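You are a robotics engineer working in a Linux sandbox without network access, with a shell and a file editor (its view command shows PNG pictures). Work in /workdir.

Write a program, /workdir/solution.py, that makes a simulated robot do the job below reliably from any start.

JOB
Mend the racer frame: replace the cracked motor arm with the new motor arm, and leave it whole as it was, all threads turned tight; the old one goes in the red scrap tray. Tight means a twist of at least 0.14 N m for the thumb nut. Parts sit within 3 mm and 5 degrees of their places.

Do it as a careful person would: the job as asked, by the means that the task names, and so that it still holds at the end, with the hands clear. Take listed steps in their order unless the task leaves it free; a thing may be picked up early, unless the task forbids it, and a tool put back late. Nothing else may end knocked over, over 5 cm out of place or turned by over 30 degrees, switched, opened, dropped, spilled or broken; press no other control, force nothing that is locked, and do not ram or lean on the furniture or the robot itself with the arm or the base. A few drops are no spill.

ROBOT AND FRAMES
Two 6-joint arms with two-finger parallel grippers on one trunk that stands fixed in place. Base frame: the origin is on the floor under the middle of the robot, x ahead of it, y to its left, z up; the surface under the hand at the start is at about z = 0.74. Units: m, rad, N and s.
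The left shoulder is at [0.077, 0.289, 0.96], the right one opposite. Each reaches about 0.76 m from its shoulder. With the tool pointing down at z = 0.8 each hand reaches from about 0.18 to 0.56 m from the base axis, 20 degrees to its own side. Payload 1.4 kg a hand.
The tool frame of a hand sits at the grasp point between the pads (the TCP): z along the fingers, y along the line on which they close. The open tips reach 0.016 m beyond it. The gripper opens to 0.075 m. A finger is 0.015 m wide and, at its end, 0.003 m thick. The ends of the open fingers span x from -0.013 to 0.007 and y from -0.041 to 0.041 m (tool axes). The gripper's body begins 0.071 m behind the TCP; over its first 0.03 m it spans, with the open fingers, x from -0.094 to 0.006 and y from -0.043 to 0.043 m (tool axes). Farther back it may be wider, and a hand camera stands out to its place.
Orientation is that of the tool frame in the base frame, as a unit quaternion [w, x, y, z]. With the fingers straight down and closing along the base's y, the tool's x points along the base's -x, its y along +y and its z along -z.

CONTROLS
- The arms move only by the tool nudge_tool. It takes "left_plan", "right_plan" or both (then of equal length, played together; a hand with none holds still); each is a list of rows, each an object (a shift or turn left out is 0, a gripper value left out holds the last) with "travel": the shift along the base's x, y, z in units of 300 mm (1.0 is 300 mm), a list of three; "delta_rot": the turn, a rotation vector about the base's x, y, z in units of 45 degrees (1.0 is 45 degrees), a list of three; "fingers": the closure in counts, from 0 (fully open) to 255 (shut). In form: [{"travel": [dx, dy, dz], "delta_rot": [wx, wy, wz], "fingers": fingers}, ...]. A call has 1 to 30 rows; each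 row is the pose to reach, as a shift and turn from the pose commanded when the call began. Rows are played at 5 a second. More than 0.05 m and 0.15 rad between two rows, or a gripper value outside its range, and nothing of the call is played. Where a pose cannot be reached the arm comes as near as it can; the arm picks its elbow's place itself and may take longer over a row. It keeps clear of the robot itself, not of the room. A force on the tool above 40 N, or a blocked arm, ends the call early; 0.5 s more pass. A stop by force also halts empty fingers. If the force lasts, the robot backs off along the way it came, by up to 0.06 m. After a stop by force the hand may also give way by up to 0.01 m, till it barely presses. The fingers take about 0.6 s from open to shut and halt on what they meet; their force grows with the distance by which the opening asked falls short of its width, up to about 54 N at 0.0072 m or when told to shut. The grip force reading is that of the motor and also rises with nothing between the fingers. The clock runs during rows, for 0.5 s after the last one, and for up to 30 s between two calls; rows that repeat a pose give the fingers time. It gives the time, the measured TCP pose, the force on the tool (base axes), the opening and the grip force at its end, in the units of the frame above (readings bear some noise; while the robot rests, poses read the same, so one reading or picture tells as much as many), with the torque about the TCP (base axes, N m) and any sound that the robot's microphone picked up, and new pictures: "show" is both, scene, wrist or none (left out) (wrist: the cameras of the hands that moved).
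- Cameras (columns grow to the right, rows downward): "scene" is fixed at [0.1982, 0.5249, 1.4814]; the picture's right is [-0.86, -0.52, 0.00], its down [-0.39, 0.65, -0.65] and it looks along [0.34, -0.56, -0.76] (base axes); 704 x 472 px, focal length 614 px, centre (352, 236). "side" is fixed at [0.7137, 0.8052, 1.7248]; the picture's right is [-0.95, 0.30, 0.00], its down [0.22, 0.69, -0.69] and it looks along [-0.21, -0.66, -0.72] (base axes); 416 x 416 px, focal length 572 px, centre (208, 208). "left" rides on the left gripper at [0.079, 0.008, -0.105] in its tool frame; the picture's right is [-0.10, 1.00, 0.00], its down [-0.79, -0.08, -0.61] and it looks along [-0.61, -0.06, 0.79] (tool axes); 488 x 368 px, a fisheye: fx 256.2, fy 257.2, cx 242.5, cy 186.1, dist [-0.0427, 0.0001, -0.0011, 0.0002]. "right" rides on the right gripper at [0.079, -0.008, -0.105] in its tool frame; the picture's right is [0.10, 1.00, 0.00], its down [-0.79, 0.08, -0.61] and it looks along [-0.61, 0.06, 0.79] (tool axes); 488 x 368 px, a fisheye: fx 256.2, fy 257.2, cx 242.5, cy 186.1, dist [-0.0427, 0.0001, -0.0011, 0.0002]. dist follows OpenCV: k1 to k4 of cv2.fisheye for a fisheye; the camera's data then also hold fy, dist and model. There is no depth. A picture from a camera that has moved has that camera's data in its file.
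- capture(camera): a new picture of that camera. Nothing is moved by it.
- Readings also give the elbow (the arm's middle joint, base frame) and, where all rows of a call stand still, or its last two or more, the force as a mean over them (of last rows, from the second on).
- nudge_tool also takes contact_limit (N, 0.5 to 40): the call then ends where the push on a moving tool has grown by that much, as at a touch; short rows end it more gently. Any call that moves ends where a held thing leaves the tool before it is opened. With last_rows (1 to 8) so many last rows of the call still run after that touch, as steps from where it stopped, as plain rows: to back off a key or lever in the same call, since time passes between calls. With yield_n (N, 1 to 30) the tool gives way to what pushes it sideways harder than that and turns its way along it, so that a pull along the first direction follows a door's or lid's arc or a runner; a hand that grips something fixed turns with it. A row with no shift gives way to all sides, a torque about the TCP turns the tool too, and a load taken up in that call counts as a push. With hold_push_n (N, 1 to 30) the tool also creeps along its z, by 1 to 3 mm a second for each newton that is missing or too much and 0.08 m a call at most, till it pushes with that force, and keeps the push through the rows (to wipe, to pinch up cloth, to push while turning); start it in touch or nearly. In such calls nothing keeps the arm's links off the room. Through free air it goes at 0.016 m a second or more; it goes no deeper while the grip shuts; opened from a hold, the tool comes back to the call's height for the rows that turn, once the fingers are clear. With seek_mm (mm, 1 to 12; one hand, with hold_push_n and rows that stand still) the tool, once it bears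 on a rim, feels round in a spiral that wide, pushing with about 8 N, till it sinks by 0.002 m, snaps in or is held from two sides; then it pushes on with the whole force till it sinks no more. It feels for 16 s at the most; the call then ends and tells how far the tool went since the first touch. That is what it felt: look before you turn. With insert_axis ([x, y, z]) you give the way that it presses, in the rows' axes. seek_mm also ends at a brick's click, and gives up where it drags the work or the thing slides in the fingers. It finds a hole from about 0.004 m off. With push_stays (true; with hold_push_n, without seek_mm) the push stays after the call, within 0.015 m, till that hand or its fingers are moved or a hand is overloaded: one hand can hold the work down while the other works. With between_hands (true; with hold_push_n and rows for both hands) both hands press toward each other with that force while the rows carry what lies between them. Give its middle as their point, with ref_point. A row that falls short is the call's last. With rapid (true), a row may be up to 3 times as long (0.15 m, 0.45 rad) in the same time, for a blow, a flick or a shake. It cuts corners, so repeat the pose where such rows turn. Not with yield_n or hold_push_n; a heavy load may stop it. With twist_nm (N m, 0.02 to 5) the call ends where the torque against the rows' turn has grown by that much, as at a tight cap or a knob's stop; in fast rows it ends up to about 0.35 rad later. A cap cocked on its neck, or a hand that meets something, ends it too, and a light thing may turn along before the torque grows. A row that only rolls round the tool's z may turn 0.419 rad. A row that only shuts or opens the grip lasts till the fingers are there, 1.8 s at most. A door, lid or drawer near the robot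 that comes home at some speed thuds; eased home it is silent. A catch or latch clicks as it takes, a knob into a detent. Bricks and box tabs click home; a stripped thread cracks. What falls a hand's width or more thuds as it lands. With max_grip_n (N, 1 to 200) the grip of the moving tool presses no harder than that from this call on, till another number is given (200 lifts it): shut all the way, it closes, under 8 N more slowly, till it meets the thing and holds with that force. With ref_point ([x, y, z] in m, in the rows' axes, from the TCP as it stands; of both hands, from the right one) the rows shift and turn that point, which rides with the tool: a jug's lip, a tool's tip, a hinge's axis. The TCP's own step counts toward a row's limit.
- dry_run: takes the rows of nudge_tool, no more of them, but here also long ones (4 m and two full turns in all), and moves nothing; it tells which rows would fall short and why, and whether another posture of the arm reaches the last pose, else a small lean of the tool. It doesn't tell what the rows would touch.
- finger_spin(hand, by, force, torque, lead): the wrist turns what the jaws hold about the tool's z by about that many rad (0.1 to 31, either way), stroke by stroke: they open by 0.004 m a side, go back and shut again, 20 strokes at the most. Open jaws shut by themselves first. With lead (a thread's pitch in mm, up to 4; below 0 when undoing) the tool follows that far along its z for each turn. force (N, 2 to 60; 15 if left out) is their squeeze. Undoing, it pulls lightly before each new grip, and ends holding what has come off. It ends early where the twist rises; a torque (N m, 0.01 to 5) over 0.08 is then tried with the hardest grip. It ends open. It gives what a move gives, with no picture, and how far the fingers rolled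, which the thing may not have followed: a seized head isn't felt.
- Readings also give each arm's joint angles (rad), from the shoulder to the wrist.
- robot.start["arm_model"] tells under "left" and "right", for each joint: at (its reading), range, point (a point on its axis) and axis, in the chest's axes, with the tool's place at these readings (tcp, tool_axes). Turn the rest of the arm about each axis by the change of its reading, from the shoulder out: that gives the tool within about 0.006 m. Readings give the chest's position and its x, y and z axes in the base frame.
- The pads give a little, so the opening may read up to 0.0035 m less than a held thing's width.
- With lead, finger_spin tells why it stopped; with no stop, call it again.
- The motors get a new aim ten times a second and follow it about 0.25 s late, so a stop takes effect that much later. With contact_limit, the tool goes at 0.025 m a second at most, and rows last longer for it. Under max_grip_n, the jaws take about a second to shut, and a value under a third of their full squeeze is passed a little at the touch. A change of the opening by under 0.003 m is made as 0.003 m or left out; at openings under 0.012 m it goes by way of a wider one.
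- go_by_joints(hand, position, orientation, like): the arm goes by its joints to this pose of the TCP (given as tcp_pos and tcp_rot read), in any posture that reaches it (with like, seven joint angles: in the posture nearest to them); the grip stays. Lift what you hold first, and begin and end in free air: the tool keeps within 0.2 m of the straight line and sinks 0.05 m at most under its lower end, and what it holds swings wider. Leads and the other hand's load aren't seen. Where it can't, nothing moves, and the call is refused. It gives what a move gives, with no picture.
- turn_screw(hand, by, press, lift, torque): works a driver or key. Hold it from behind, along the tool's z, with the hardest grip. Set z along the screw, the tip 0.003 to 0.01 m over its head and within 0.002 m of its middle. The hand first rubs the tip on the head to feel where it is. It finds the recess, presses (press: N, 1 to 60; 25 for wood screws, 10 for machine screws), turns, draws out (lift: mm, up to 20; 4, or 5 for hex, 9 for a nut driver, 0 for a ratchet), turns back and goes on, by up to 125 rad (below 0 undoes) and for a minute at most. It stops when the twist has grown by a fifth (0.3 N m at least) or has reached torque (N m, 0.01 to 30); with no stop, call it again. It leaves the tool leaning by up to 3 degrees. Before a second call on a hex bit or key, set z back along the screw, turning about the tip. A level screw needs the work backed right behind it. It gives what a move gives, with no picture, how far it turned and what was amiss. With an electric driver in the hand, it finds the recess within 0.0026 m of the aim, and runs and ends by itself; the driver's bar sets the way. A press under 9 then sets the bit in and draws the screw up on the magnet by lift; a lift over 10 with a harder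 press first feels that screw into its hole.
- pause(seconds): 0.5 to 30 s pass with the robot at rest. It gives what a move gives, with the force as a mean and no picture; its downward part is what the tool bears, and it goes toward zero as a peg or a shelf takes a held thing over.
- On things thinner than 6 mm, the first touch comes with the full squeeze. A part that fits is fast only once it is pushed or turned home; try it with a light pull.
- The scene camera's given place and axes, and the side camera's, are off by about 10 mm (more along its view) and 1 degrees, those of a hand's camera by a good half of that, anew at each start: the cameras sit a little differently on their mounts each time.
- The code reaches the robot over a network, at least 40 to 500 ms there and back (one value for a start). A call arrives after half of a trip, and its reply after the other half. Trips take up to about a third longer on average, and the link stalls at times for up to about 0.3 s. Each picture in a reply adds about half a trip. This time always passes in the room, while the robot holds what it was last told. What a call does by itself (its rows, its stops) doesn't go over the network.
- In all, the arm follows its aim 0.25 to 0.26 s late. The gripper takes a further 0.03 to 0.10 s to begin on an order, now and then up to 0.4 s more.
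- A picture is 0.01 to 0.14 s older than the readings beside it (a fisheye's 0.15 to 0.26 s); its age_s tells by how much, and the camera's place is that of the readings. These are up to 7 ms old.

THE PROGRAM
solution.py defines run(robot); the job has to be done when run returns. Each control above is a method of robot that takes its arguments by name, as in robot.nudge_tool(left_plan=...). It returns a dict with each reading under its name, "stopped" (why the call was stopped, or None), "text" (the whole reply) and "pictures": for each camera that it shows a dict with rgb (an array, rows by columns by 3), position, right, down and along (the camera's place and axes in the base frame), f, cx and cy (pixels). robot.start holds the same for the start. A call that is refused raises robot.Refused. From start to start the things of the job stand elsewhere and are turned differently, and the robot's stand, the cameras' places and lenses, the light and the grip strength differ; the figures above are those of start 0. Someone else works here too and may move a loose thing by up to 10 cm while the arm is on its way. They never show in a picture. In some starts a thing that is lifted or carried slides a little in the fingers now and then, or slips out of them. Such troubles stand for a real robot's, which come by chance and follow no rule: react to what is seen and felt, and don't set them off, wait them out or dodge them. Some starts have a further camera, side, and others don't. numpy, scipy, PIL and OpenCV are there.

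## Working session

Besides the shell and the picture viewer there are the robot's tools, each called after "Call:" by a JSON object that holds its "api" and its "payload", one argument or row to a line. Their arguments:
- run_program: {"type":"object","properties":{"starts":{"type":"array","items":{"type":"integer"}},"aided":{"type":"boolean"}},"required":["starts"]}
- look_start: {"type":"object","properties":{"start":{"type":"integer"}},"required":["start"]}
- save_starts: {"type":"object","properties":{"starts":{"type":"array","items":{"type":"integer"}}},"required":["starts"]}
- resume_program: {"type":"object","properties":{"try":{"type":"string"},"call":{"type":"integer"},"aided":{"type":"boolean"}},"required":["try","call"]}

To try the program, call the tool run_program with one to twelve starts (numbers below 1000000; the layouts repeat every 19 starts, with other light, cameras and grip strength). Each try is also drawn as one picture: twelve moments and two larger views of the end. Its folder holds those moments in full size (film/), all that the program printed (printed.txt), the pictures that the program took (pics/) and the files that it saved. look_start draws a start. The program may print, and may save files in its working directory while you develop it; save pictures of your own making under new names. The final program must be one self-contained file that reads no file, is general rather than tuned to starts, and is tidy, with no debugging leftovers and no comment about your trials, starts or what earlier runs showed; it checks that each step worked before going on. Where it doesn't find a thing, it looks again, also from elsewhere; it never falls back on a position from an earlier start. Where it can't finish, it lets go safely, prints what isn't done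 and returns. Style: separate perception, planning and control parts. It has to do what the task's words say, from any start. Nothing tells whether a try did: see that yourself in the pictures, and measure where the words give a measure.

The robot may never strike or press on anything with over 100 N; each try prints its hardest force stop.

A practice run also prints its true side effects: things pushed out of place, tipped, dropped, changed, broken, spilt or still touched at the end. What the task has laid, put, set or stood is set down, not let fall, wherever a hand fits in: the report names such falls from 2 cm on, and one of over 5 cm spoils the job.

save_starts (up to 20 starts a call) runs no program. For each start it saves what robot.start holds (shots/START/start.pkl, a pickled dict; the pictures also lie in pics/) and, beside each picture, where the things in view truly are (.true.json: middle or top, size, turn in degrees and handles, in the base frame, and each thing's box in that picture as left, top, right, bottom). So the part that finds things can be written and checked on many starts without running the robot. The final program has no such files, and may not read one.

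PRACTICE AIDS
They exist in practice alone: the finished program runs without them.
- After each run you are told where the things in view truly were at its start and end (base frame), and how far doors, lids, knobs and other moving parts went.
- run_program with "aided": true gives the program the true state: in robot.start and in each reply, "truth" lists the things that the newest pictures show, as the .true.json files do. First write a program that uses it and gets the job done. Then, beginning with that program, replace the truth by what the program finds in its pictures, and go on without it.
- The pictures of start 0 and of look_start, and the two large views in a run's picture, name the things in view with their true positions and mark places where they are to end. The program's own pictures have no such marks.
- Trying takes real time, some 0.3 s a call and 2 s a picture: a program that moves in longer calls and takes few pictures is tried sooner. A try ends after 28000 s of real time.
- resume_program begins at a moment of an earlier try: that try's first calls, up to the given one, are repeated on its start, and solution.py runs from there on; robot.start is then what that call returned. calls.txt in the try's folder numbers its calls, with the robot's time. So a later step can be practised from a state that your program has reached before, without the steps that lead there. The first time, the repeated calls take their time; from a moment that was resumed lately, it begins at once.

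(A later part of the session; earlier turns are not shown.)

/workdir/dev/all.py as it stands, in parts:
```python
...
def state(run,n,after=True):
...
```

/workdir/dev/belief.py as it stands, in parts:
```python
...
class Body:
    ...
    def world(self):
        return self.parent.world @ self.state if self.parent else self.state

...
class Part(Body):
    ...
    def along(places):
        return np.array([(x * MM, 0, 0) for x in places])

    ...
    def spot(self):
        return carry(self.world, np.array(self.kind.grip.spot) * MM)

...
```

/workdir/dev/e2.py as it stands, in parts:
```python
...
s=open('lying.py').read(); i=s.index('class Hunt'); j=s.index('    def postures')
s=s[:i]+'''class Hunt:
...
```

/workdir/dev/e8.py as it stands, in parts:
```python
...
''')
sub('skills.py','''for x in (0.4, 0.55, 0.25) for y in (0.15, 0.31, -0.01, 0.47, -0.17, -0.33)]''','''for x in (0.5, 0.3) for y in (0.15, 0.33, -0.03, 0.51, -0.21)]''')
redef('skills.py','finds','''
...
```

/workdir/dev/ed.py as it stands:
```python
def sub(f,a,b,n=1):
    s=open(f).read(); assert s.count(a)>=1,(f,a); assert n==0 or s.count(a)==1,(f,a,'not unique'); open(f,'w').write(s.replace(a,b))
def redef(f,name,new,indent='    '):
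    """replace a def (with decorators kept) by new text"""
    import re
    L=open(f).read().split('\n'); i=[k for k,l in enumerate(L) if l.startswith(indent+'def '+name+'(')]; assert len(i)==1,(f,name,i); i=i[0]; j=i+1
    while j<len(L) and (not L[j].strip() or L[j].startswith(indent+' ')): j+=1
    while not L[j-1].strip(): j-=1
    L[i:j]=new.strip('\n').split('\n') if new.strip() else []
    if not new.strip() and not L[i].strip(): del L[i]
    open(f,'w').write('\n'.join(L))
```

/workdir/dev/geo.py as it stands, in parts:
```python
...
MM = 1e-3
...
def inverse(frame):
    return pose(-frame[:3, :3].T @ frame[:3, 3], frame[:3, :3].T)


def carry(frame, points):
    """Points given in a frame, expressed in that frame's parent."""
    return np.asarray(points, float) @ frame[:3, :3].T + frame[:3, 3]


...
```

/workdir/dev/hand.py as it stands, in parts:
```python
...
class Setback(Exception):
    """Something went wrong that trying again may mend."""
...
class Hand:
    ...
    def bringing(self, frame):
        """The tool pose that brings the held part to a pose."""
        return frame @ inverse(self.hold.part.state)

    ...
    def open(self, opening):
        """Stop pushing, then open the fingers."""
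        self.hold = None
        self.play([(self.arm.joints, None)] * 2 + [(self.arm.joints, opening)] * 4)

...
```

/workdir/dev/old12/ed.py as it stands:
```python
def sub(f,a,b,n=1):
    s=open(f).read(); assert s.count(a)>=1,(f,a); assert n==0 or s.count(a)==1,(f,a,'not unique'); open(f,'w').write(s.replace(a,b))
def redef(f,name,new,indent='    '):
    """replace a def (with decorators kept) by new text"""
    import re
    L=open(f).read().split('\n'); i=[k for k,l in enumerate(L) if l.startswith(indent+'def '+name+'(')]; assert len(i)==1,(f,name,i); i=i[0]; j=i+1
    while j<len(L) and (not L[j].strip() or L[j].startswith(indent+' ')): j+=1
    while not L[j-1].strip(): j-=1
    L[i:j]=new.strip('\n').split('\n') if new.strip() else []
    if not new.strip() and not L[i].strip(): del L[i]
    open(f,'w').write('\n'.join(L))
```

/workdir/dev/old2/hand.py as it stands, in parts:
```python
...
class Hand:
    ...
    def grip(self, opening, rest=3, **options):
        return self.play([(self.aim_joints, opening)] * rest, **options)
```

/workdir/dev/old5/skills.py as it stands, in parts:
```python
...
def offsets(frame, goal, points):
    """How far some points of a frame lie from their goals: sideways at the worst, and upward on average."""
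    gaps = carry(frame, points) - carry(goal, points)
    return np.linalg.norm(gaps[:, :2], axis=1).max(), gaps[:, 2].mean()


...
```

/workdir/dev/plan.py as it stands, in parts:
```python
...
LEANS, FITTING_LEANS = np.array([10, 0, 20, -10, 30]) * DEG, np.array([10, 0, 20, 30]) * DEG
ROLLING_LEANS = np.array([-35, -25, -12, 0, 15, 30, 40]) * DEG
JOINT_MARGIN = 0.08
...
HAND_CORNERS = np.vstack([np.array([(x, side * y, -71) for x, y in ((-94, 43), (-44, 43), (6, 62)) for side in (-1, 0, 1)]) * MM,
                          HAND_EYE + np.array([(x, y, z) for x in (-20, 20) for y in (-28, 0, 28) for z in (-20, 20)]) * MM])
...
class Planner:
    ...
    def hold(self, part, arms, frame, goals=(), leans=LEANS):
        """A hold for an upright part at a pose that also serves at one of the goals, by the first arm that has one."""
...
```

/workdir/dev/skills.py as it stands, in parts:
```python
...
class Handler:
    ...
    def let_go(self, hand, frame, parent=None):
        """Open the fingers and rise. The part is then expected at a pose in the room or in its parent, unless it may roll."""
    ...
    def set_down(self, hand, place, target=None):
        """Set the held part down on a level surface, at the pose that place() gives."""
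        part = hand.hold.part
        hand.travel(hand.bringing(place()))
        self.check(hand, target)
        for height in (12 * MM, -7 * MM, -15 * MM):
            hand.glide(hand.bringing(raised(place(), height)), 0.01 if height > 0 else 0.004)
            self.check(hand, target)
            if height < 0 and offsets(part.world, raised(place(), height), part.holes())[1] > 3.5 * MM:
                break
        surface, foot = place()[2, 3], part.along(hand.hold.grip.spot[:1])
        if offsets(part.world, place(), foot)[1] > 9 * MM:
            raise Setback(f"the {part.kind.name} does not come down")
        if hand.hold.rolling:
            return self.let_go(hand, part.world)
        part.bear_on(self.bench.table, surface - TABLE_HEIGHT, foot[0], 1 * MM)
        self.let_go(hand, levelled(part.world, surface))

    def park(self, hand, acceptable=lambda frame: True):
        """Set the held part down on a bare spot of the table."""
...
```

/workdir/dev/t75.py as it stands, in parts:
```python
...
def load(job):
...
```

```bash
cd /workdir/dev; grep -v "\-- rest" /workdir/runs/030_start160/dbg.txt | cut -c1-230 | sed -n 1,48p; echo; grep "DROPPED\|SETBACK\|adopt\|hold \|STEP\|parking\|set_down\|let_go" /workdir/runs/029_start159/dbg.txt | cut -c1-200
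```

```text
[53] ==== STEP 1 taking a thumb nut off
[53] -- seek
[56] ok  tip [481.7  95.2 148.7 -90.4] w74.9 F[ 2.1 -0.6  0.2] racer 1003/1314 (crk 79/88 n1 67/120 plate 136/164)
[57] ok  tip [445.8  30.3 150.2  30.5] w74.9 F[ 1.7 -1.4  0.9] racer 1221/1371 (crk 75/95 n1 103/108 plate 156/186)
[58] ok  tip [446.1  75.  150.  -30.5] w74.9 F[ 0.  -0.6 -0.5] racer 1245/1367 (crk 76/103 n1 94/107 plate 161/164)
[58]   hunt [483.  54.] 0.28 0.40 [461  59  13] t177;
[59] ok  tip [464.1  60.   84.9 -90.8] w74.9 F[-1.4  0.6  1.1] racer 887/1079 (crk 69/85 n1 74/94 plate 138/186)
[60] ok  tip [462.4  57.4  83.8  29.6] w74.9 F[-0.2 -1.2  0.2] racer 1070/1214 (crk 89/113 n1 46/48 plate 125/134)
[61] ok  tip [460.4  59.9  84.6 -31.3] w74.9 F[ 1.4 -0.9 -0.8] racer 1116/1206 (crk 75/93 n1 38/42 plate 115/124)
[61]   hunt [461.  59.] 0.2 0.47 [462  59  12] t176;
[62] ok  tip [462.   57.7  90.4 -31.3] w74.9 F[-0.3  0.8 -0.7] racer 1146/1267 (crk 82/106 n1 29/35 plate 117/122)
    adopt [462.1  58.7  21.  -11.3 175.7]   | thumb true [451  55  14] y163 t180 err [10.7  4.1 -1. ]
    search scene receiver box 0.87 [324.  99.   0.  85.   0.]
    search side receiver box 0.63 [324.  66.   0.  85.   0.]
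    any_hold ('left', 0, 30, 112)
[64] -- close_in
[65] ok  tip [463.1  60.7  76.2  -1.1] w32.8 F[ 2.  -1.1 -0.6] racer 959/1091 (crk 65/91 n1 47/63 plate 132/140) n0 29/40 | thumb true [451  55  14] y163 t180 err [ 9.8  3.6 -1.7]
[66] ok  tip [463.6  59.7  43.7  -0.9] w32.8 F[-0.4  0.8  0.9] racer 750/885 (crk 51/78 n1 2/2 plate 120/139) n0 29/51 | thumb true [451  55  14] y163 t180 err [ 9.9  3.7 -1.4]
[67] ok  tip [465.   59.4  11.3  -1.5] w32.8 F[-1.2  1.7  2.5] racer 444/584 (crk 57/84 plate 7/21) n0 33/52 | thumb true [451  55  14] y163 t180 err [10.   4.3 -0.5]
[68] -- take_hold
[68] ok  tip [465.6  58.8  10.9  -1.6] w20.3 F[-1.6  1.7  1.9] !n0 16/37 n0 24/41 racer 452/587 (crk 49/77 plate 3/14) held [-81.2   3.5  21.4 -11.9 176.2] | thumb true [451  53  15] y165 t177 err [10.   5.6 -1.5]
[69] ok  tip [462.8  60.9  21.5  -1.9] w20.3 F[ 1.2 -0.1 -1.3] !n0 0/37 !n0 0/37 racer 546/681 (crk 55/91 plate 2/15) held [-84.    5.4  32.  -11.9 175.5] | thumb true [448  55  25] y165 t176 err [10.2  5.7 -0.9]
[69] -- park
    search scene receiver box 0.90 [327.  99.   0.  85.   0.]
    search side receiver box 0.45 [324.  60.   0.  85.   0.]
    parking [528.  245.3  15.8  60.9 112. ]
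[71] -- set_down
[72] ok  tip [531.9 239.9  94.1  89.4] w20.3 F[-1.9 -1.4  0.9] !n0 0/37 n0 35/35 racer 560/688 (n1 3/3 plate 56/59) held [ -7.9 193.4 102.7  63.2 117. ] | thumb true [521 233  94] y-126 t113 err [11.   9.1  5.1]
[73] ok  tip [528.3 234.6  17.1  89.8] w20.3 F[-1.7 -1.1  0.7] n0 34/34 !n0 35/35 racer 369/408 () held [-11.4 188.9  25.4  62.1 114.3] | thumb true [516 228  19] y-131 t108 err [12.4  9.4  3.1]
[74] ok  tip [531.1 235.6  22.4  90.3] w20.3 F[-0.5  0.8  6. ] n0 34/34 !n0 0/28 racer 405/437 () held [ -8.8 190.2  30.4  60.3 111.9] | thumb true [519 229  24] y-136 t105 err [12.2  9.8  3.4]
[74] SETBACK the thumb nut does not come down
[74] ==== STEP 1 taking a thumb nut off
[74] -- park
    search scene receiver box 0.27 [171. 363.   0.  75.   0.]
    search side receiver box 0.94 [327.  66.   0.  85.   0.]
    parking [376.6 170.6  15.8   0.9 112. ]
[76] -- set_down
[77] ok  tip [365.8 164.5  81.2  31.3] w20.3 F[ 1.  -0.9 -0.9] n0 33/33 !n0 33/33 racer 464/532 (crk 61/88 n1 24/29 plate 17/22) held [-166.6  116.4   89.9    3.4  115.3] | thumb true [357 160  82] y169 t109 err [11.3  6.2  4.5]
[78] ok  tip [368.  165.7  20.5  30.6] w20.3 F[0.7 0.3 1.5] n0 33/33 !n0 0/28 racer 286/323 (crk 42/53 plate 52/55) held [-163.7  117.5   28.8    1.1  112.2] | thumb true [360 161  22] y165 t106 err [11.   6.4  3.8]
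[79] ok  tip [368.5 165.9  22.2  31. ] w20.3 F[-1.8  1.4  7.9] n0 33/33 !n0 0/27 racer 280/317 (crk 39/52 plate 49/51) held [-163.   117.6   30.6    1.4  111.7] | thumb true [360 161  24] y164 t105 err [11.6  6.6  3.7]
[79] SETBACK the thumb nut does not come down
[79] ==== STEP 1 taking a thumb nut off
[79] -- park
    search scene receiver box 0.93 [327.  99.   0.  85.   0.]
    search side receiver box 0.83 [327.  66.   0.  85.   0.]
    parking [304.6 -21.4  15.8   0.9 112. ]
[81] -- set_down
[82] ok  tip [291.7 -28.   85.4  29.6] w20.3 F[-2.7  2.4  1.4] n0 33/33 !n0 33/33 !racer 0/0 () held [-242.4  -75.4   94.1    0.5  112.3] | thumb true [283 -30  85] y165 t106 err [11.9  3.6  6. ]

[175] ==== STEP 4 putting the cracked arm in the scrap tray
    adopt [507.6 -20.7   3.8 -92.5  15.2]   | crack true [497 -83  10] y-92 t165 err [ 5.4 -1.4 26.3]
    hold ('left', 0, 20)
    any_hold ('left', -92, 20, 0)
[209] SETBACK the fingers did not get around the cracked motor arm
[209] ==== STEP 4 putting the cracked arm in the scrap tray
    adopt [507.3 -23.5   9.6 -93.2 164. ]   | crack true [497 -83  10] y-92 t165 err [  5.5 -12.    1.7]
    any_hold ('right', -88, 0, 170)
    parking [ 253.5 -107.6   53.5   -6.4  170.5]
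[274] -- set_down
[277] -- let_go
    adopt [ 229.  -121.8    9.2   -9.4   92.2]   | crack true [ 300 -109   11] y-8 t93 err [ 0.3 -6.9  1.8]
    any_hold ('left', -99, 30, 27)
[293] SETBACK the fingers did not get around the cracked motor arm
[293] ==== STEP 4 putting the cracked arm in the scrap tray
    adopt [ 232.  -124.9    9.6   -9.3   92.2]   | crack true [ 304 -112   11] y-9 t93 err [-0.7 -6.9  1.8]
    any_hold ('right', 81, -12, 40)
    parking [413.7 -92.2   5.7 -92.4  40.2]
[315] -- set_down
[318] -- let_go
    adopt [425.8 -88.5   0.  -83.6   0. ]   | crack true [ 433 -147   17] y-82 t0 err [  0.5 -10.6   0.5]
    hold ('right', 180, 10)
[334] -- set_down
[337] -- let_go
```

```bash
cd /workdir/runs/030_start160; ls film pics | head -60
```

```text
film:
00_220s.png
01_232s.png
02_253s.png
03_269s.png
04_284s.png
05_285s.png
06_299s.png
07_310s.png
08_322s.png
09_346s.png
10_358s.png
11_370s.png

pics:
078_left.json
078_left.png
079_left.json
079_left.png
081_left.json
081_left.png
083_left.json
083_left.png
084_left.json
084_left.png
085_left.json
085_left.png
087_left.json
087_left.png
088_left.json
088_left.png
089_left.json
089_left.png
091_scene.json
091_scene.png
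092_side.json
092_side.png
093_left.json
093_left.png
094_left.json
094_left.png
095_left.json
095_left.png
096_left.json
096_left.png
097_left.json
097_left.png
099_scene.json
099_scene.png
100_side.json
100_side.png
101_left.json
101_left.png
102_left.json
102_left.png
103_left.json
103_left.png
104_scene.json
104_scene.png
105_side.json
```

View /workdir/runs/030_start160/film.png

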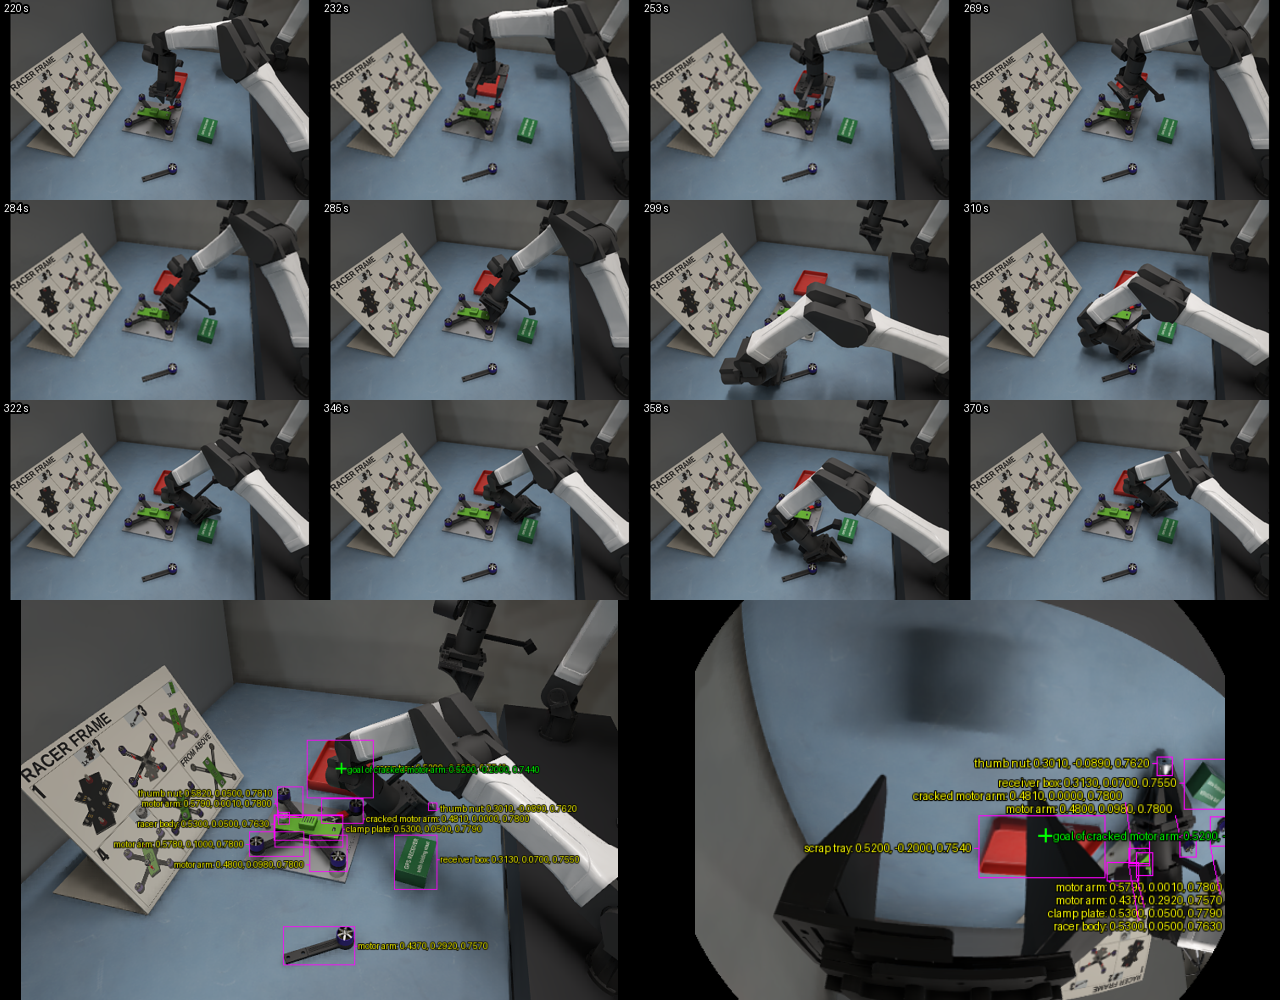

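```bash
cd /workdir/runs/030_start160; python3 - <<'E'
import cv2,numpy as np,pickle
ims=[cv2.imread('film/'+f) for f in ('06_299s.png','07_310s.png')]+[cv2.imread('pics/'+f) for f in ('104_scene.png','105_side.png')]
ims=[cv2.resize(i,(700,470)) for i in ims]
cv2.imwrite('/workdir/v/s.png',(255*(np.vstack([np.hstack(ims[:2]),np.hstack(ims[2:])])/255)**0.6).astype(np.uint8))
f=open('raw.pkl','rb')
np.set_printoptions(precision=3,suppress=True,linewidth=200)
while 1:
    try: n,s,aim,j,r=pickle.load(f)
    except EOFError: break
    if 72<=n<=79: print(n,aim,aim-j,r['left_force'],r['left_torque'],r['left_tcp_pos'])
print(pickle.load(open('/workdir/runs/026_start160/start.pkl','rb'))['arm_model']['left']['range'])
E
```

```text
72 [-0.173  1.039  1.097  1.184  0.899  1.339] [-0.005  0.017 -0.016  0.015 -0.016  0.005] [-1.9, -1.4, 0.9] [0.03, -0.05, -0.05] [0.5216, 0.2409, 0.842]
73 [-0.18   1.219  1.119  1.019  0.83   1.3  ] [-0.005  0.014 -0.005 -0.001 -0.01  -0.006] [-1.7, -1.1, 0.7] [0.02, 0.01, 0.01] [0.5179, 0.2361, 0.766]
74 [-0.186  1.279  1.09   1.006  0.798  1.286] [-0.002  0.05   0.002 -0.039  0.006 -0.006] [-0.5, 0.8, 6.0] [0.83, -0.12, 0.28] [0.5214, 0.2359, 0.7701]
77 [0.138 1.047 1.217 1.526 1.11  0.509] [ 0.005  0.006 -0.     0.015  0.01  -0.009] [1.0, -0.9, -0.9] [-0.02, -0.03, 0.01] [0.3646, 0.1635, 0.8349]
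78 [0.141 1.292 1.043 1.516 1.114 0.471] [ 0.002  0.017 -0.006 -0.003  0.004 -0.007] [0.7, 0.3, 1.5] [0.13, -0.13, 0.0] [0.3684, 0.1638, 0.7747]
79 [0.142 1.343 1.014 1.495 1.111 0.469] [ 0.004  0.045  0.003 -0.061  0.001 -0.006] [-1.8, 1.4, 7.9] [0.28, -0.76, 0.16] [0.3691, 0.1641, 0.7759]
[[-2.58309, 3.01942], [-1.53589, 2.05949], [0.0, 0.0], [0.03491, 3.05433], [-1.53589, 1.53589], [0.03491, 3.10669], [-2.05949, 2.05949]]
```

View /workdir/v/s.png

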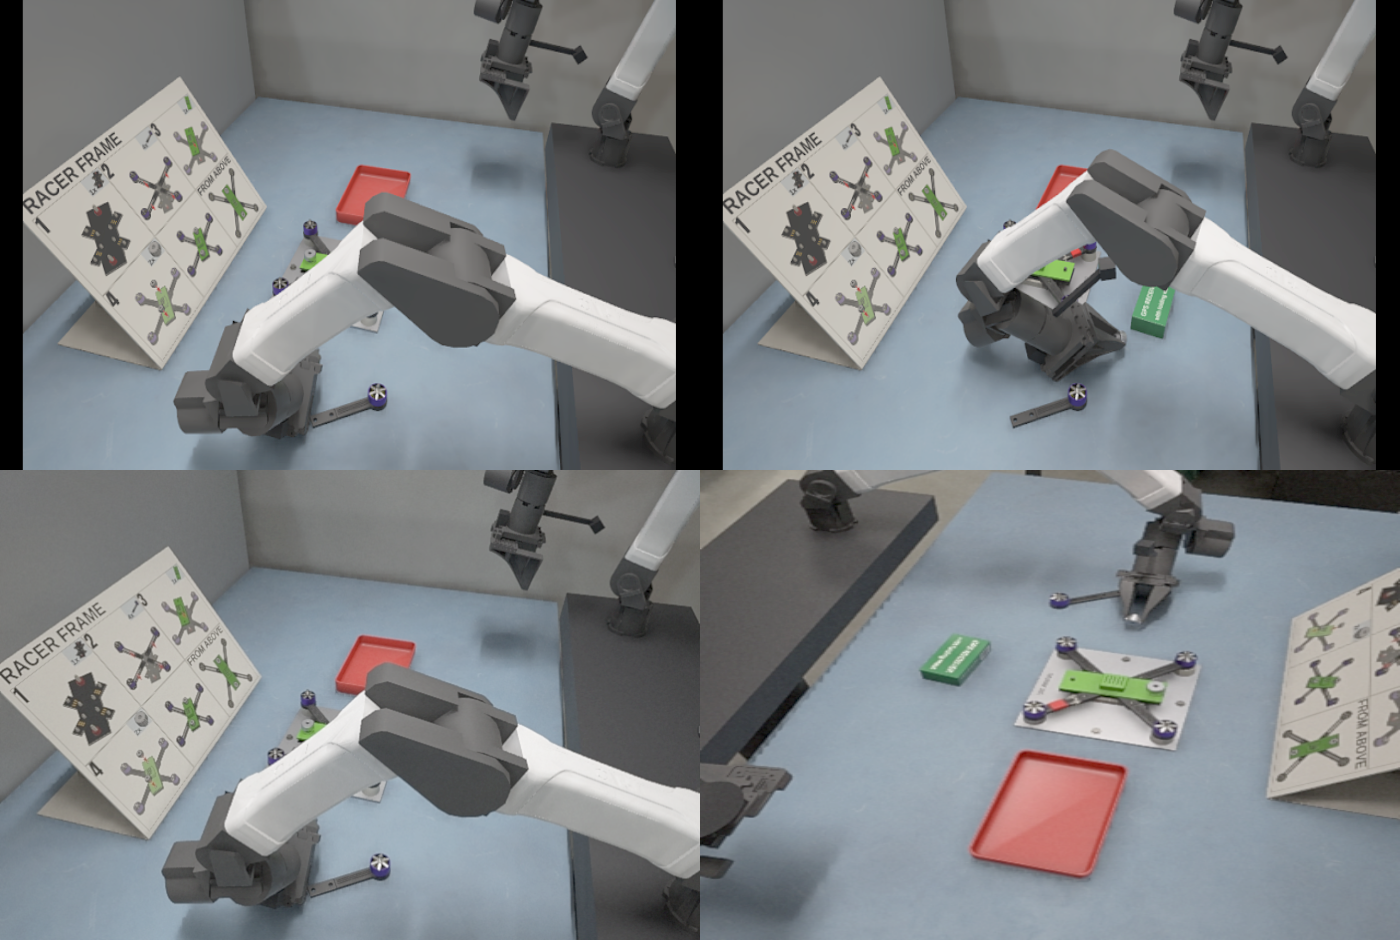

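```bash
cd /workdir/dev; python3 - <<'E'
exec(open('all.py').read())
for n in (68,73,74,78,79):
    rep,B,name,*_=state('030_start160',n); A=B.arms['left']
    print(n,'believed lean %.1f read %.1f'%(np.degrees(np.arctan2(A.world[2,0],-A.world[2,2])),np.degrees(np.arctan2(A.read[2,0],-A.read[2,2]))),'side %.1f'%np.degrees(np.arcsin(A.world[2,1])),(carry(A.world,HAND_CORNERS)[:9,2]-0.74)/MM)
E
```

```text
68 believed lean -29.4 read -27.6 side 3.7 [129.8 132.6 135.4 105.3 108.1 110.9  79.6  83.6  87.7]
73 believed lean 41.3 read 43.2 side -0.0 [20.4 20.4 20.4 53.4 53.4 53.4 86.4 86.4 86.4]
74 believed lean 44.2 read 46.0 side -0.1 [19.4 19.4 19.3 54.2 54.2 54.1 89.1 89.  88.9]
78 believed lean 44.7 read 46.9 side 0.2 [16.1 16.3 16.4 51.3 51.4 51.5 86.4 86.6 86.7]
79 believed lean 45.6 read 47.9 side 0.7 [15.4 15.9 16.4 51.1 51.6 52.1 86.6 87.3 88.1]
```

```bash
cd /workdir/runs; for d in 02[4-9]_*; do [ -f $d/dbg.txt ] && grep -A14 "any_hold (" $d/dbg.txt | grep "any_hold\|take_hold\|SETBACK" | tr '\n' ' ' | sed 's/any_hold/\nany_hold/g' | sed "s/^/$d /" | grep any_hold | cut -c1-150; done
```

```text
024_start139 any_hold ('left', -40, 20, 0) [78] -- take_hold     
024_start139 any_hold ('left', -5, 10, 0) [257] SETBACK the thumb nut was not where it was expected     
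024_start139 any_hold ('left', -5, 10, 0) [266] -- take_hold 
024_start140 any_hold ('left', -58, 40, 16) [77] SETBACK the fingers did not get around the motor arm     
024_start140 any_hold ('left', -56, 40, 17) [90] SETBACK the fingers did not get around the motor arm     
024_start140 any_hold ('left', -52, 40, 19) [105] -- take_hold     
024_start140 any_hold ('left', -6, 10, 0) [172] -- take_hold 
024_start141 any_hold ('right', 90, 40, 104) [142] -- take_hold 
024_start142 any_hold ('left', -31, 10, 0) [85] -- take_hold 
024_start143 any_hold ('left', -20, 0, 52) [95] -- take_hold     
024_start143 any_hold ('left', -9, 10, 0) [136] SETBACK the fingers did not get around the thumb nut     
024_start143 any_hold ('left', 31, 10, 0) [143] -- take_hold 
025_start144 any_hold ('left', -83, 40, 74) [93] -- take_hold [93] SETBACK the fingers did not shut on the thumb nut     
025_start144 any_hold ('left', 91, -35, 81) [170] SETBACK the fingers did not get around the thumb nut     
025_start144 any_hold ('left', -81, 30, 97) [238] SETBACK the fingers did not get around the thumb nut     
025_start144 any_hold ('left', -48, -12, 3) [317] -- take_hold [317] SETBACK the fingers did not shut on the thumb nut     
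025_start144 any_hold ('left', -44, -25, 9) [387] SETBACK the fingers did not get around the thumb nut 
025_start145 any_hold ('left', 93, -35, 34) [173] SETBACK the fingers did not get around the thumb nut     
025_start145 any_hold ('left', 45, -35, 0) [247] -- take_hold [247] SETBACK the fingers did not shut on the thumb nut     
025_start145 any_hold ('left', 86, 15, 74) [275] SETBACK the fingers did not get around the thumb nut     
025_start145 any_hold ('left', -6, -25, 27) [299] -- take_hold [299] SETBACK the fingers did not shut on the thumb nut 
025_start146 any_hold ('left', 0, 20, 0) [119] -- take_hold     
025_start146 any_hold ('left', -2, 10, 0) [147] -- take_hold     
025_start146 any_hold ('left', 0, 10, 0) [225] -- take_hold 
025_start147 any_hold ('left', -1, 10, 0) [95] -- take_hold     
025_start147 any_hold ('left', -65, 10, 0) [269] -- take_hold     
025_start147 any_hold ('left', 44, 10, 0) [519] -- take_hold 
025_start148 any_hold ('left', -1, 10, 0) [100] -- take_hold     
025_start148 any_hold ('left', -50, 10, 0) [143] -- take_hold     
025_start148 any_hold ('left', -53, 10, 0) [166] -- take_hold     
025_start148 any_hold ('left', 16, 30, 127) [636] SETBACK the fingers did not get around the thumb nut 
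025_start149 any_hold ('left', -1, 10, 0) [113] -- take_hold     
025_start149 any_hold ('left', -29, 0, 0) [203] -- take_hold [203] SETBACK the fingers did not shut on the clamp plate     
025_start149 any_hold ('left', -29, 0, 0) [214] -- take_hold     
025_start149 any_hold ('left', -27, 0, 0) [240] -- take_hold 
025_start150 any_hold ('left', 0, 20, 0) [127] -- take_hold     
025_start150 any_hold ('right', 90, 10, 0) [180] -- take_hold     
025_start150 any_hold ('left', -77, 40, 17) [221] -- take_hold     
025_start150 any_hold ('left', -12, 10, 0) [245] -- take_hold     
025_start150 any_hold ('left', -59, 20, 0) 
025_start151 any_hold ('left', 0, 20, 0) [102] -- take_hold 
025_start152 any_hold ('left', -1, 20, 0) [139] -- take_hold     
025_start152 any_hold ('left', -75, 10, 0) [188] -- take_hold     
025_start152 any_hold ('left', -75, 10, 0) [214] -- take_hold 
025_start154 any_hold ('left', -1, 10, 0) [113] -- take_hold     
025_start154 any_hold ('left', -2, 10, 0) [133] -- take_hold     
025_start154 any_hold ('left', -2, 10, 0) [162] -- take_hold 
025_start155 any_hold ('left', -1, 10, 0) [101] -- take_hold     
025_start155 any_hold ('left', -91, 30, 0)     
025_start155 any_hold ('left', -76, 30, 0) 
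026_start156 any_hold ('left', -1, 20, 0) [124] -- take_hold 
026_start157 any_hold ('left', -2, 10, 0) [94] -- take_hold     
026_start157 any_hold ('left', -9, 10, 0) [155] -- take_hold     
026_start157 any_hold ('left', 0, 20, 0) [227] -- take_hold 
026_start158 any_hold ('left', -1, 10, 0) [118] -- take_hold 
026_start159 any_hold ('left', 0, 30, 0) [141] -- take_hold 
026_start160 any_hold ('left', 22, 40, 107) [68] SETBACK the fingers did not get around the thumb nut     
026_start160 any_hold ('left', -14, 30, 113) [80] SETBACK the fingers did not get around the thumb nut     
026_start160 any_hold ('left', -144, -25, 115) [92] SETBACK the fingers did not get around the thumb nut     
026_start160 any_hold ('left', -60, 15, 128) [104] SETBACK the fingers did not get around the thumb nut     
026_start160 any_hold ('right', 153, -25, 120) [117] SETBACK the fingers did not get around the thumb nut 
026_start162 any_hold ('left', -1, 10, 0) [110] -- take_hold     
026_start162 any_hold ('left', 64, 0, 0) [165] -- take_hold 
026_start163 any_hold ('left', 0, 20, 0) [115] -- take_hold     
026_start163 any_hold ('right', -28, 15, 68) [183] -- take_hold     
026_start163 any_hold ('right', 0, 0, 52) [204] -- take_hold     
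026_start163 any_hold ('left', 30, 30, 24) [384] -- take_hold 
026_start164 any_hold ('left', -1, 10, 0) [103] -- take_hold     
026_start164 any_hold ('right', -28, 0, 51) [214] SETBACK the fingers did not get around the motor arm     
026_start164 any_hold ('right', -28, 0, 52) [231] SETBACK the fingers did not get around the motor arm     
026_start164 any_hold ('right', -28, 0, 51) [247] SETBACK the fingers did not get around the motor arm     
026_start164 any_hold ('left', -28, 30, 81) [262] -- take_hold     
026_start164 any_hold ('right', 0, -12, 40) [289] -- take_hold     
026_start164 any_hold ('left', 9, 10, 0) [423] -- take_hold 
026_start165 any_hold ('left', 0, 20, 0) [124] -- take_hold     
026_start165 any_hold ('left', 1, 10, 0) [199] -- take_hold 
026_start166 any_hold ('left', -1, 10, 0) [107] -- take_hold     
026_start166 any_hold ('left', 46, 10, 0) [262] -- take_hold 
026_start167 any_hold ('left', 0, 10, 0) [98] -- take_hold     
026_start167 any_hold ('left', -55, 10, 0) [149] -- take_hold     
026_start167 any_hold ('left', 1, 10, 0) [213] -- take_hold     
026_start167 any_hold ('left', -32, 15, 6) [473] -- take_hold     
026_start167 any_hold ('left', -20, -12, 11) [496] SETBACK the fingers did not get around the thumb nut     
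026_start167 any_hold ('left', -5, 0, 20) [513] SETBACK the fingers did not get around the thumb nut     
026_start167 any_hold ('left', 4, 0, 29) [528] -- take_hold 
029_start159 any_hold ('left', -92, 20, 0)     
029_start159 any_hold ('right', -88, 0, 170)     
029_start159 any_hold ('left', -99, 30, 27) [293] SETBACK the fingers did not get around the cracked motor arm     
029_start159 any_hold ('right', 81, -12, 40) [312] -- take_hold 
```

```bash
cd /workdir/dev; python3 - <<'E'
from ed import *
sub('plan.py','np.array([-35, -25, -12, 0, 15, 30, 40])','np.array([-25, -12, 0, 15, 30, 40])')
sub('hand.py','''        return frame @ inverse(self.hold.part.state)''','''        return frame @ (self.hold.tool if self.hold.rolling else inverse(self.hold.part.state))''')
sub('skills.py','''        surface, foot = place()[2, 3], part.along(hand.hold.grip.spot[:1])
        if offsets(part.world, place(), foot)[1] > 9 * MM:
            raise Setback(f"the {part.kind.name} does not come down")
        if hand.hold.rolling:
            return self.let_go(hand, part.world)
''','''        if hand.hold.rolling:
            return self.let_go(hand, part.world)
        surface, foot = place()[2, 3], part.along(hand.hold.grip.spot[:1])
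        if offsets(part.world, place(), foot)[1] > 9 * MM:
            raise Setback(f"the {part.kind.name} does not come down")
''')
E
cd ../runs; grep -B12 "^\[293\] SETBACK" 029_start159/dbg.txt | cut -c1-200;  grep -B14 "^\[214\] SETBACK" 026_start164/dbg.txt | cut -c1-200; grep -B12 "^\[77\] SETBACK" 024_start140/dbg.txt | cut -c1-200;  grep -B22 "^\[209\] SETBACK" 029_start159/dbg.txt | cut -c1-200
```

```text
[285] -- rest
[286] ok  tip [ 291.2 -133.    86.2   35. ] w74.9 F[2.2 1.5 0.6] racer 203/203 ()
    adopt [ 229.  -121.8    9.2   -9.4   92.2]   | crack true [ 300 -109   11] y-8 t93 err [ 0.3 -6.9  1.8]
    search scene receiver box 0.27 [ 309. -321.    0.  105.    0.]
    search side receiver box 0.92 [321.  75.   0.  85.   0.]
    any_hold ('left', -99, 30, 27)
[288] -- rest
[289] -- close_in
[290] ok  tip [ 341.4 -121.9   77.3  -99. ] w39.5 F[-1.4  1.7  0.4] !racer 0/0 () crk 153/176 | crack true [ 300 -109   11] y-8 t93 err [ 0.8 -6.   2. ]
[291] ok  tip [ 341.9 -123.9   45.7 -100.1] w39.5 F[-1.3  0.8  0.7] !racer 0/0 () crk 143/158 | crack true [ 300 -109   11] y-8 t93 err [ 1.  -5.9  2.6]
[292] ok  tip [ 344.1 -126.9   21.1 -100.4] w39.5 F[-0.2  1.1  3.4] !racer 0/0 () crk 145/160 | crack true [ 301 -110   12] y-9 t90 err [ 0.4 -5.   1.6]
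[293] ok  tip [ 344.7 -127.8   20.  -100.5] w39.5 F[-1.4  2.   5.7] !racer 0/0 () crk 145/160 | crack true [ 304 -113   12] y-9 t90 err [-1.9 -2.3  0.9]
[293] SETBACK the fingers did not get around the cracked motor arm
    adopt [ 496.3   78.    13.6 -117.6   90.8]   | motor true [479  11  14] y-117 t93 err [ 0.6 -2.7  0.5]
    search scene receiver box 0.27 [ 534. -417.    0.   -5.    0.]
    search side receiver box 0.96 [264. 117.   0.  85.   0.]
    any_hold ('right', -28, 0, 51)
[205] -- rest
[206] -- close_in
[207] ok  tip [458.2 -26.5  78.5 -27.5] w40.5 F[-4.2 -3.4 -0.6] racer 916/1025 () new 142/201 | motor true [479  11  14] y-117 t93 err [ 0.7 -3.4  0.3]
[208] ok  tip [457.1 -27.5  39.4 -27.5] w40.5 F[1.6 1.1 0.4] racer 676/778 () new 130/181 | motor true [479  11  14] y-117 t93 err [ 0.7 -3.3 -0.4]
[209] ok  tip [455.  -30.9  30.2 -27.6] w40.5 F[ 2.4  1.  -1.1] racer 597/673 () new 122/177 | motor true [479  11  14] y-117 t93 err [ 0.7 -3.5 -0.9]
[210] ok  tip [459.9 -30.4  42.4 -27.9] w40.5 F[ 2.3  1.8 -0.2] racer 753/845 () new 126/174 | motor true [479  11  14] y-117 t93 err [ 0.8 -3.5 -1.1]
[211] ok  tip [462.7 -25.1  13.4 -27.8] w40.5 F[1.5 0.9 2.6] racer 509/599 () new 104/160 | motor true [479  11  14] y-117 t93 err [ 0.6 -3.8 -0.9]
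[212] ok  tip [462.5 -25.5  13.4 -27.8] w40.5 F[-0.2  0.2  3.1] racer 507/593 () new 109/159 | motor true [479  11  14] y-117 t93 err [ 0.6 -3.8 -1. ]
[213] ok  tip [462.5 -25.2  12.3 -27.6] w40.5 F[-0.2  1.   3.9] racer 475/573 () new 102/158 | motor true [479  11  14] y-117 t93 err [ 0.6 -3.8 -0.7]
[214] ok  tip [462.4 -25.2  12.1 -27.6] w40.5 F[0.5 0.9 5.3] racer 487/571 () new 98/159 | motor true [479  11  14] y-117 t93 err [ 0.5 -3.9 -0.8]
[214] SETBACK the fingers did not get around the motor arm
[70] -- rest
[71] ok  tip [518.3 131.4  98.3 -20.2] w74.7 F[ 1.1 -1.1 -0.8] racer 997/1156 (crk 84/100 n1 60/66 plate 104/135)
    adopt [463.7  98.2  44.5  32.5  90.9]   | motor true [492 152  26] y33 t92 err [18.7 -3.2 -0.5]
    search scene receiver box 0.93 [330.  60.   0.  85.   0.]
    search side receiver box 0.27 [120. 300.   0.  -5.   0.]
    any_hold ('left', -58, 40, 16)
[73] -- rest
[73] -- close_in
[74] ok  tip [545.6 167.1  77.  -44.5] w40.2 F[ 1.3 -0.1 -0.2] racer 628/711 (crk 65/73 n1 27/29 plate 94/124) new 115/125 | motor true [492 152  26] y33 t92 err [19.2 -3.9 -1.9]
[75] ok  tip [547.4 164.9  44.6 -43.9] w40.2 F[-0.5  1.1  1.2] racer 461/547 (crk 39/70 n1 12/15 plate 82/87) new 125/135 | motor true [492 152  26] y33 t92 err [19.7 -3.8 -1.9]
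[76] ok  tip [552.5 162.   22.5 -44.2] w40.2 F[-1.1  0.3  2.3] racer 337/377 (crk 6/8 n1 1/1 plate 38/43) new 74/117 | motor true [497 149  26] y33 t91 err [16.1  0.4 -1. ]
[77] ok  tip [553.1 162.1  22.4 -43.7] w40.4 F[-2.8  0.1  6.3] racer 308/362 (crk 3/6 n1 1/1 plate 36/37) new 78/118 | motor true [497 149  26] y33 t90 err [16.6  0.7 -0.7]
[77] SETBACK the fingers did not get around the motor arm
[188] ok  tip [508.2 -84.9  81.4 -96. ] w34.6 F[-2.2  2.9 -1.1] racer 198/202 () crk 103/178 | crack true [497 -83  10] y-92 t165 err [ 5.7  0.2 27.2]
[189] ok  tip [502.5 -81.5  37.9 -95.2] w34.6 F[-2.4  1.1  0.2] racer 216/234 () !crk 81/153 | crack true [497 -83  10] y-92 t165 err [ 5.8  0.1 27.1]
[190] ok  tip [500.9 -79.1  29.9 -94.5] w34.6 F[ 0.5 -0.3  0.5] racer 227/288 () !crk 63/136 | crack true [497 -83  10] y-92 t165 err [ 5.8  0.1 27. ]
[191] ok  tip [499.5 -78.1  27.  -94.7] w34.6 F[-4.8  2.2  1.3] racer 237/306 () crk 68/118 | crack true [497 -83  10] y-92 t165 err [ 6.2  0.5 26.4]
[192] ok  tip [506.8 -81.2  29.3 -95.5] w34.6 F[ 0.7 -1.3 -1.2] racer 246/296 () !crk 86/161 | crack true [497 -83  10] y-92 t165 err [ 6.3  0.6 26.4]
[193] ok  tip [506.1 -80.8  37.2 -95.3] w34.6 F[-1.5  1.  -0.3] racer 237/249 () crk 94/169 | crack true [497 -83  10] y-92 t165 err [ 6.6  0.5 26.3]
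[194] ok  tip [502.7 -80.6  41.6 -94.8] w34.6 F[-1.8  0.8  0.2] racer 228/230 () crk 92/167 | crack true [497 -83  10] y-92 t165 err [ 6.5  0.5 26.4]
[195] ok  tip [500.9 -80.3  33.3 -94.4] w34.6 F[-1.3  1.1  0.7] racer 229/245 () !crk 64/127 | crack true [497 -83  10] y-92 t165 err [ 6.5  0.5 26.4]
[196] ok  tip [504.8 -83.3  33.4 -95. ] w34.6 F[-3.5  1.9  0.3] racer 228/238 () !crk 88/166 | crack true [497 -83  10] y-92 t165 err [ 6.5  0.5 26.4]
[197] ok  tip [507.7 -85.1  25.2 -95.6] w34.6 F[0.2 0.8 0.9] racer 238/262 () !crk 86/163 | crack true [497 -83  10] y-92 t165 err [ 6.5  0.5 26.4]
[198] ok  tip [502.5 -81.1  16.7 -94.6] w34.6 F[-2.9  1.9  0.3] racer 236/296 () crk 68/120 | crack true [497 -83  10] y-92 t165 err [ 6.5  0.7 26.4]
[199] ok  tip [500.  -79.4  12.2 -94.2] w34.6 F[-2.5  2.2  0. ] racer 255/308 () crk 59/98 | crack true [497 -83  10] y-92 t165 err [ 6.2  0.6 26.3]
[200] ok  tip [499.2 -78.7  12.7 -94. ] w34.6 F[ 1.2 -1.5 -0.6] racer 260/309 () crk 61/97 | crack true [497 -83  10] y-92 t165 err [ 6.2  0.5 26.3]
[201] ok  tip [499.7 -78.8  13.3 -94.4] w34.6 F[ 0.3  0.5 -1.4] racer 265/309 () crk 63/97 | crack true [497 -83  10] y-92 t165 err [ 6.2  0.7 26.3]
[202] ok  tip [500.  -79.   14.8 -94.5] w34.6 F[ 2.1 -1.3 -0.6] racer 261/308 () crk 61/102 | crack true [497 -83  10] y-92 t165 err [ 6.3  0.6 26.4]
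[203] ok  tip [500.2 -79.1  15.3 -94.4] w34.6 F[ 0.7  0.5 -0.8] racer 266/306 () crk 63/105 | crack true [497 -83  10] y-92 t165 err [ 6.4  0.7 26.4]
[204] ok  tip [499.7 -79.9  16.5 -94.5] w34.6 F[-0.3  0.2  0.4] racer 263/299 () crk 62/104 | crack true [497 -83  10] y-92 t165 err [ 6.4  0.8 26.5]
[205] ok  tip [500.1 -79.6  16.6 -94.5] w34.6 F[-0.1  0.3  0.5] racer 268/302 () crk 65/106 | crack true [497 -83  10] y-92 t165 err [ 6.5  0.8 26.5]
[206] ok  tip [502.  -80.9  17.5 -94.7] w34.6 F[ 0.6 -0.2 -0.3] racer 261/296 () crk 64/112 | crack true [497 -83  10] y-92 t165 err [ 6.7  0.8 26.5]
[207] ok  tip [501.4 -80.2  17.2 -94.6] w34.6 F[-1.4  1.5 -0.8] racer 265/299 () crk 65/110 | crack true [497 -83  10] y-92 t165 err [ 6.7  0.8 26.6]
[208] ok  tip [501.7 -80.3  17.2 -94.6] w34.6 F[ 0.4  0.8 -0.8] racer 268/299 () crk 67/112 | crack true [497 -83  10] y-92 t165 err [ 6.7  0.8 26.6]
[209] ok  tip [501.4 -79.2  16.9 -94.5] w34.6 F[-1.5  0.6  0.3] racer 273/302 () crk 64/110 | crack true [497 -83  10] y-92 t165 err [ 6.8  1.  26.6]
[209] SETBACK the fingers did not get around the cracked motor arm
```

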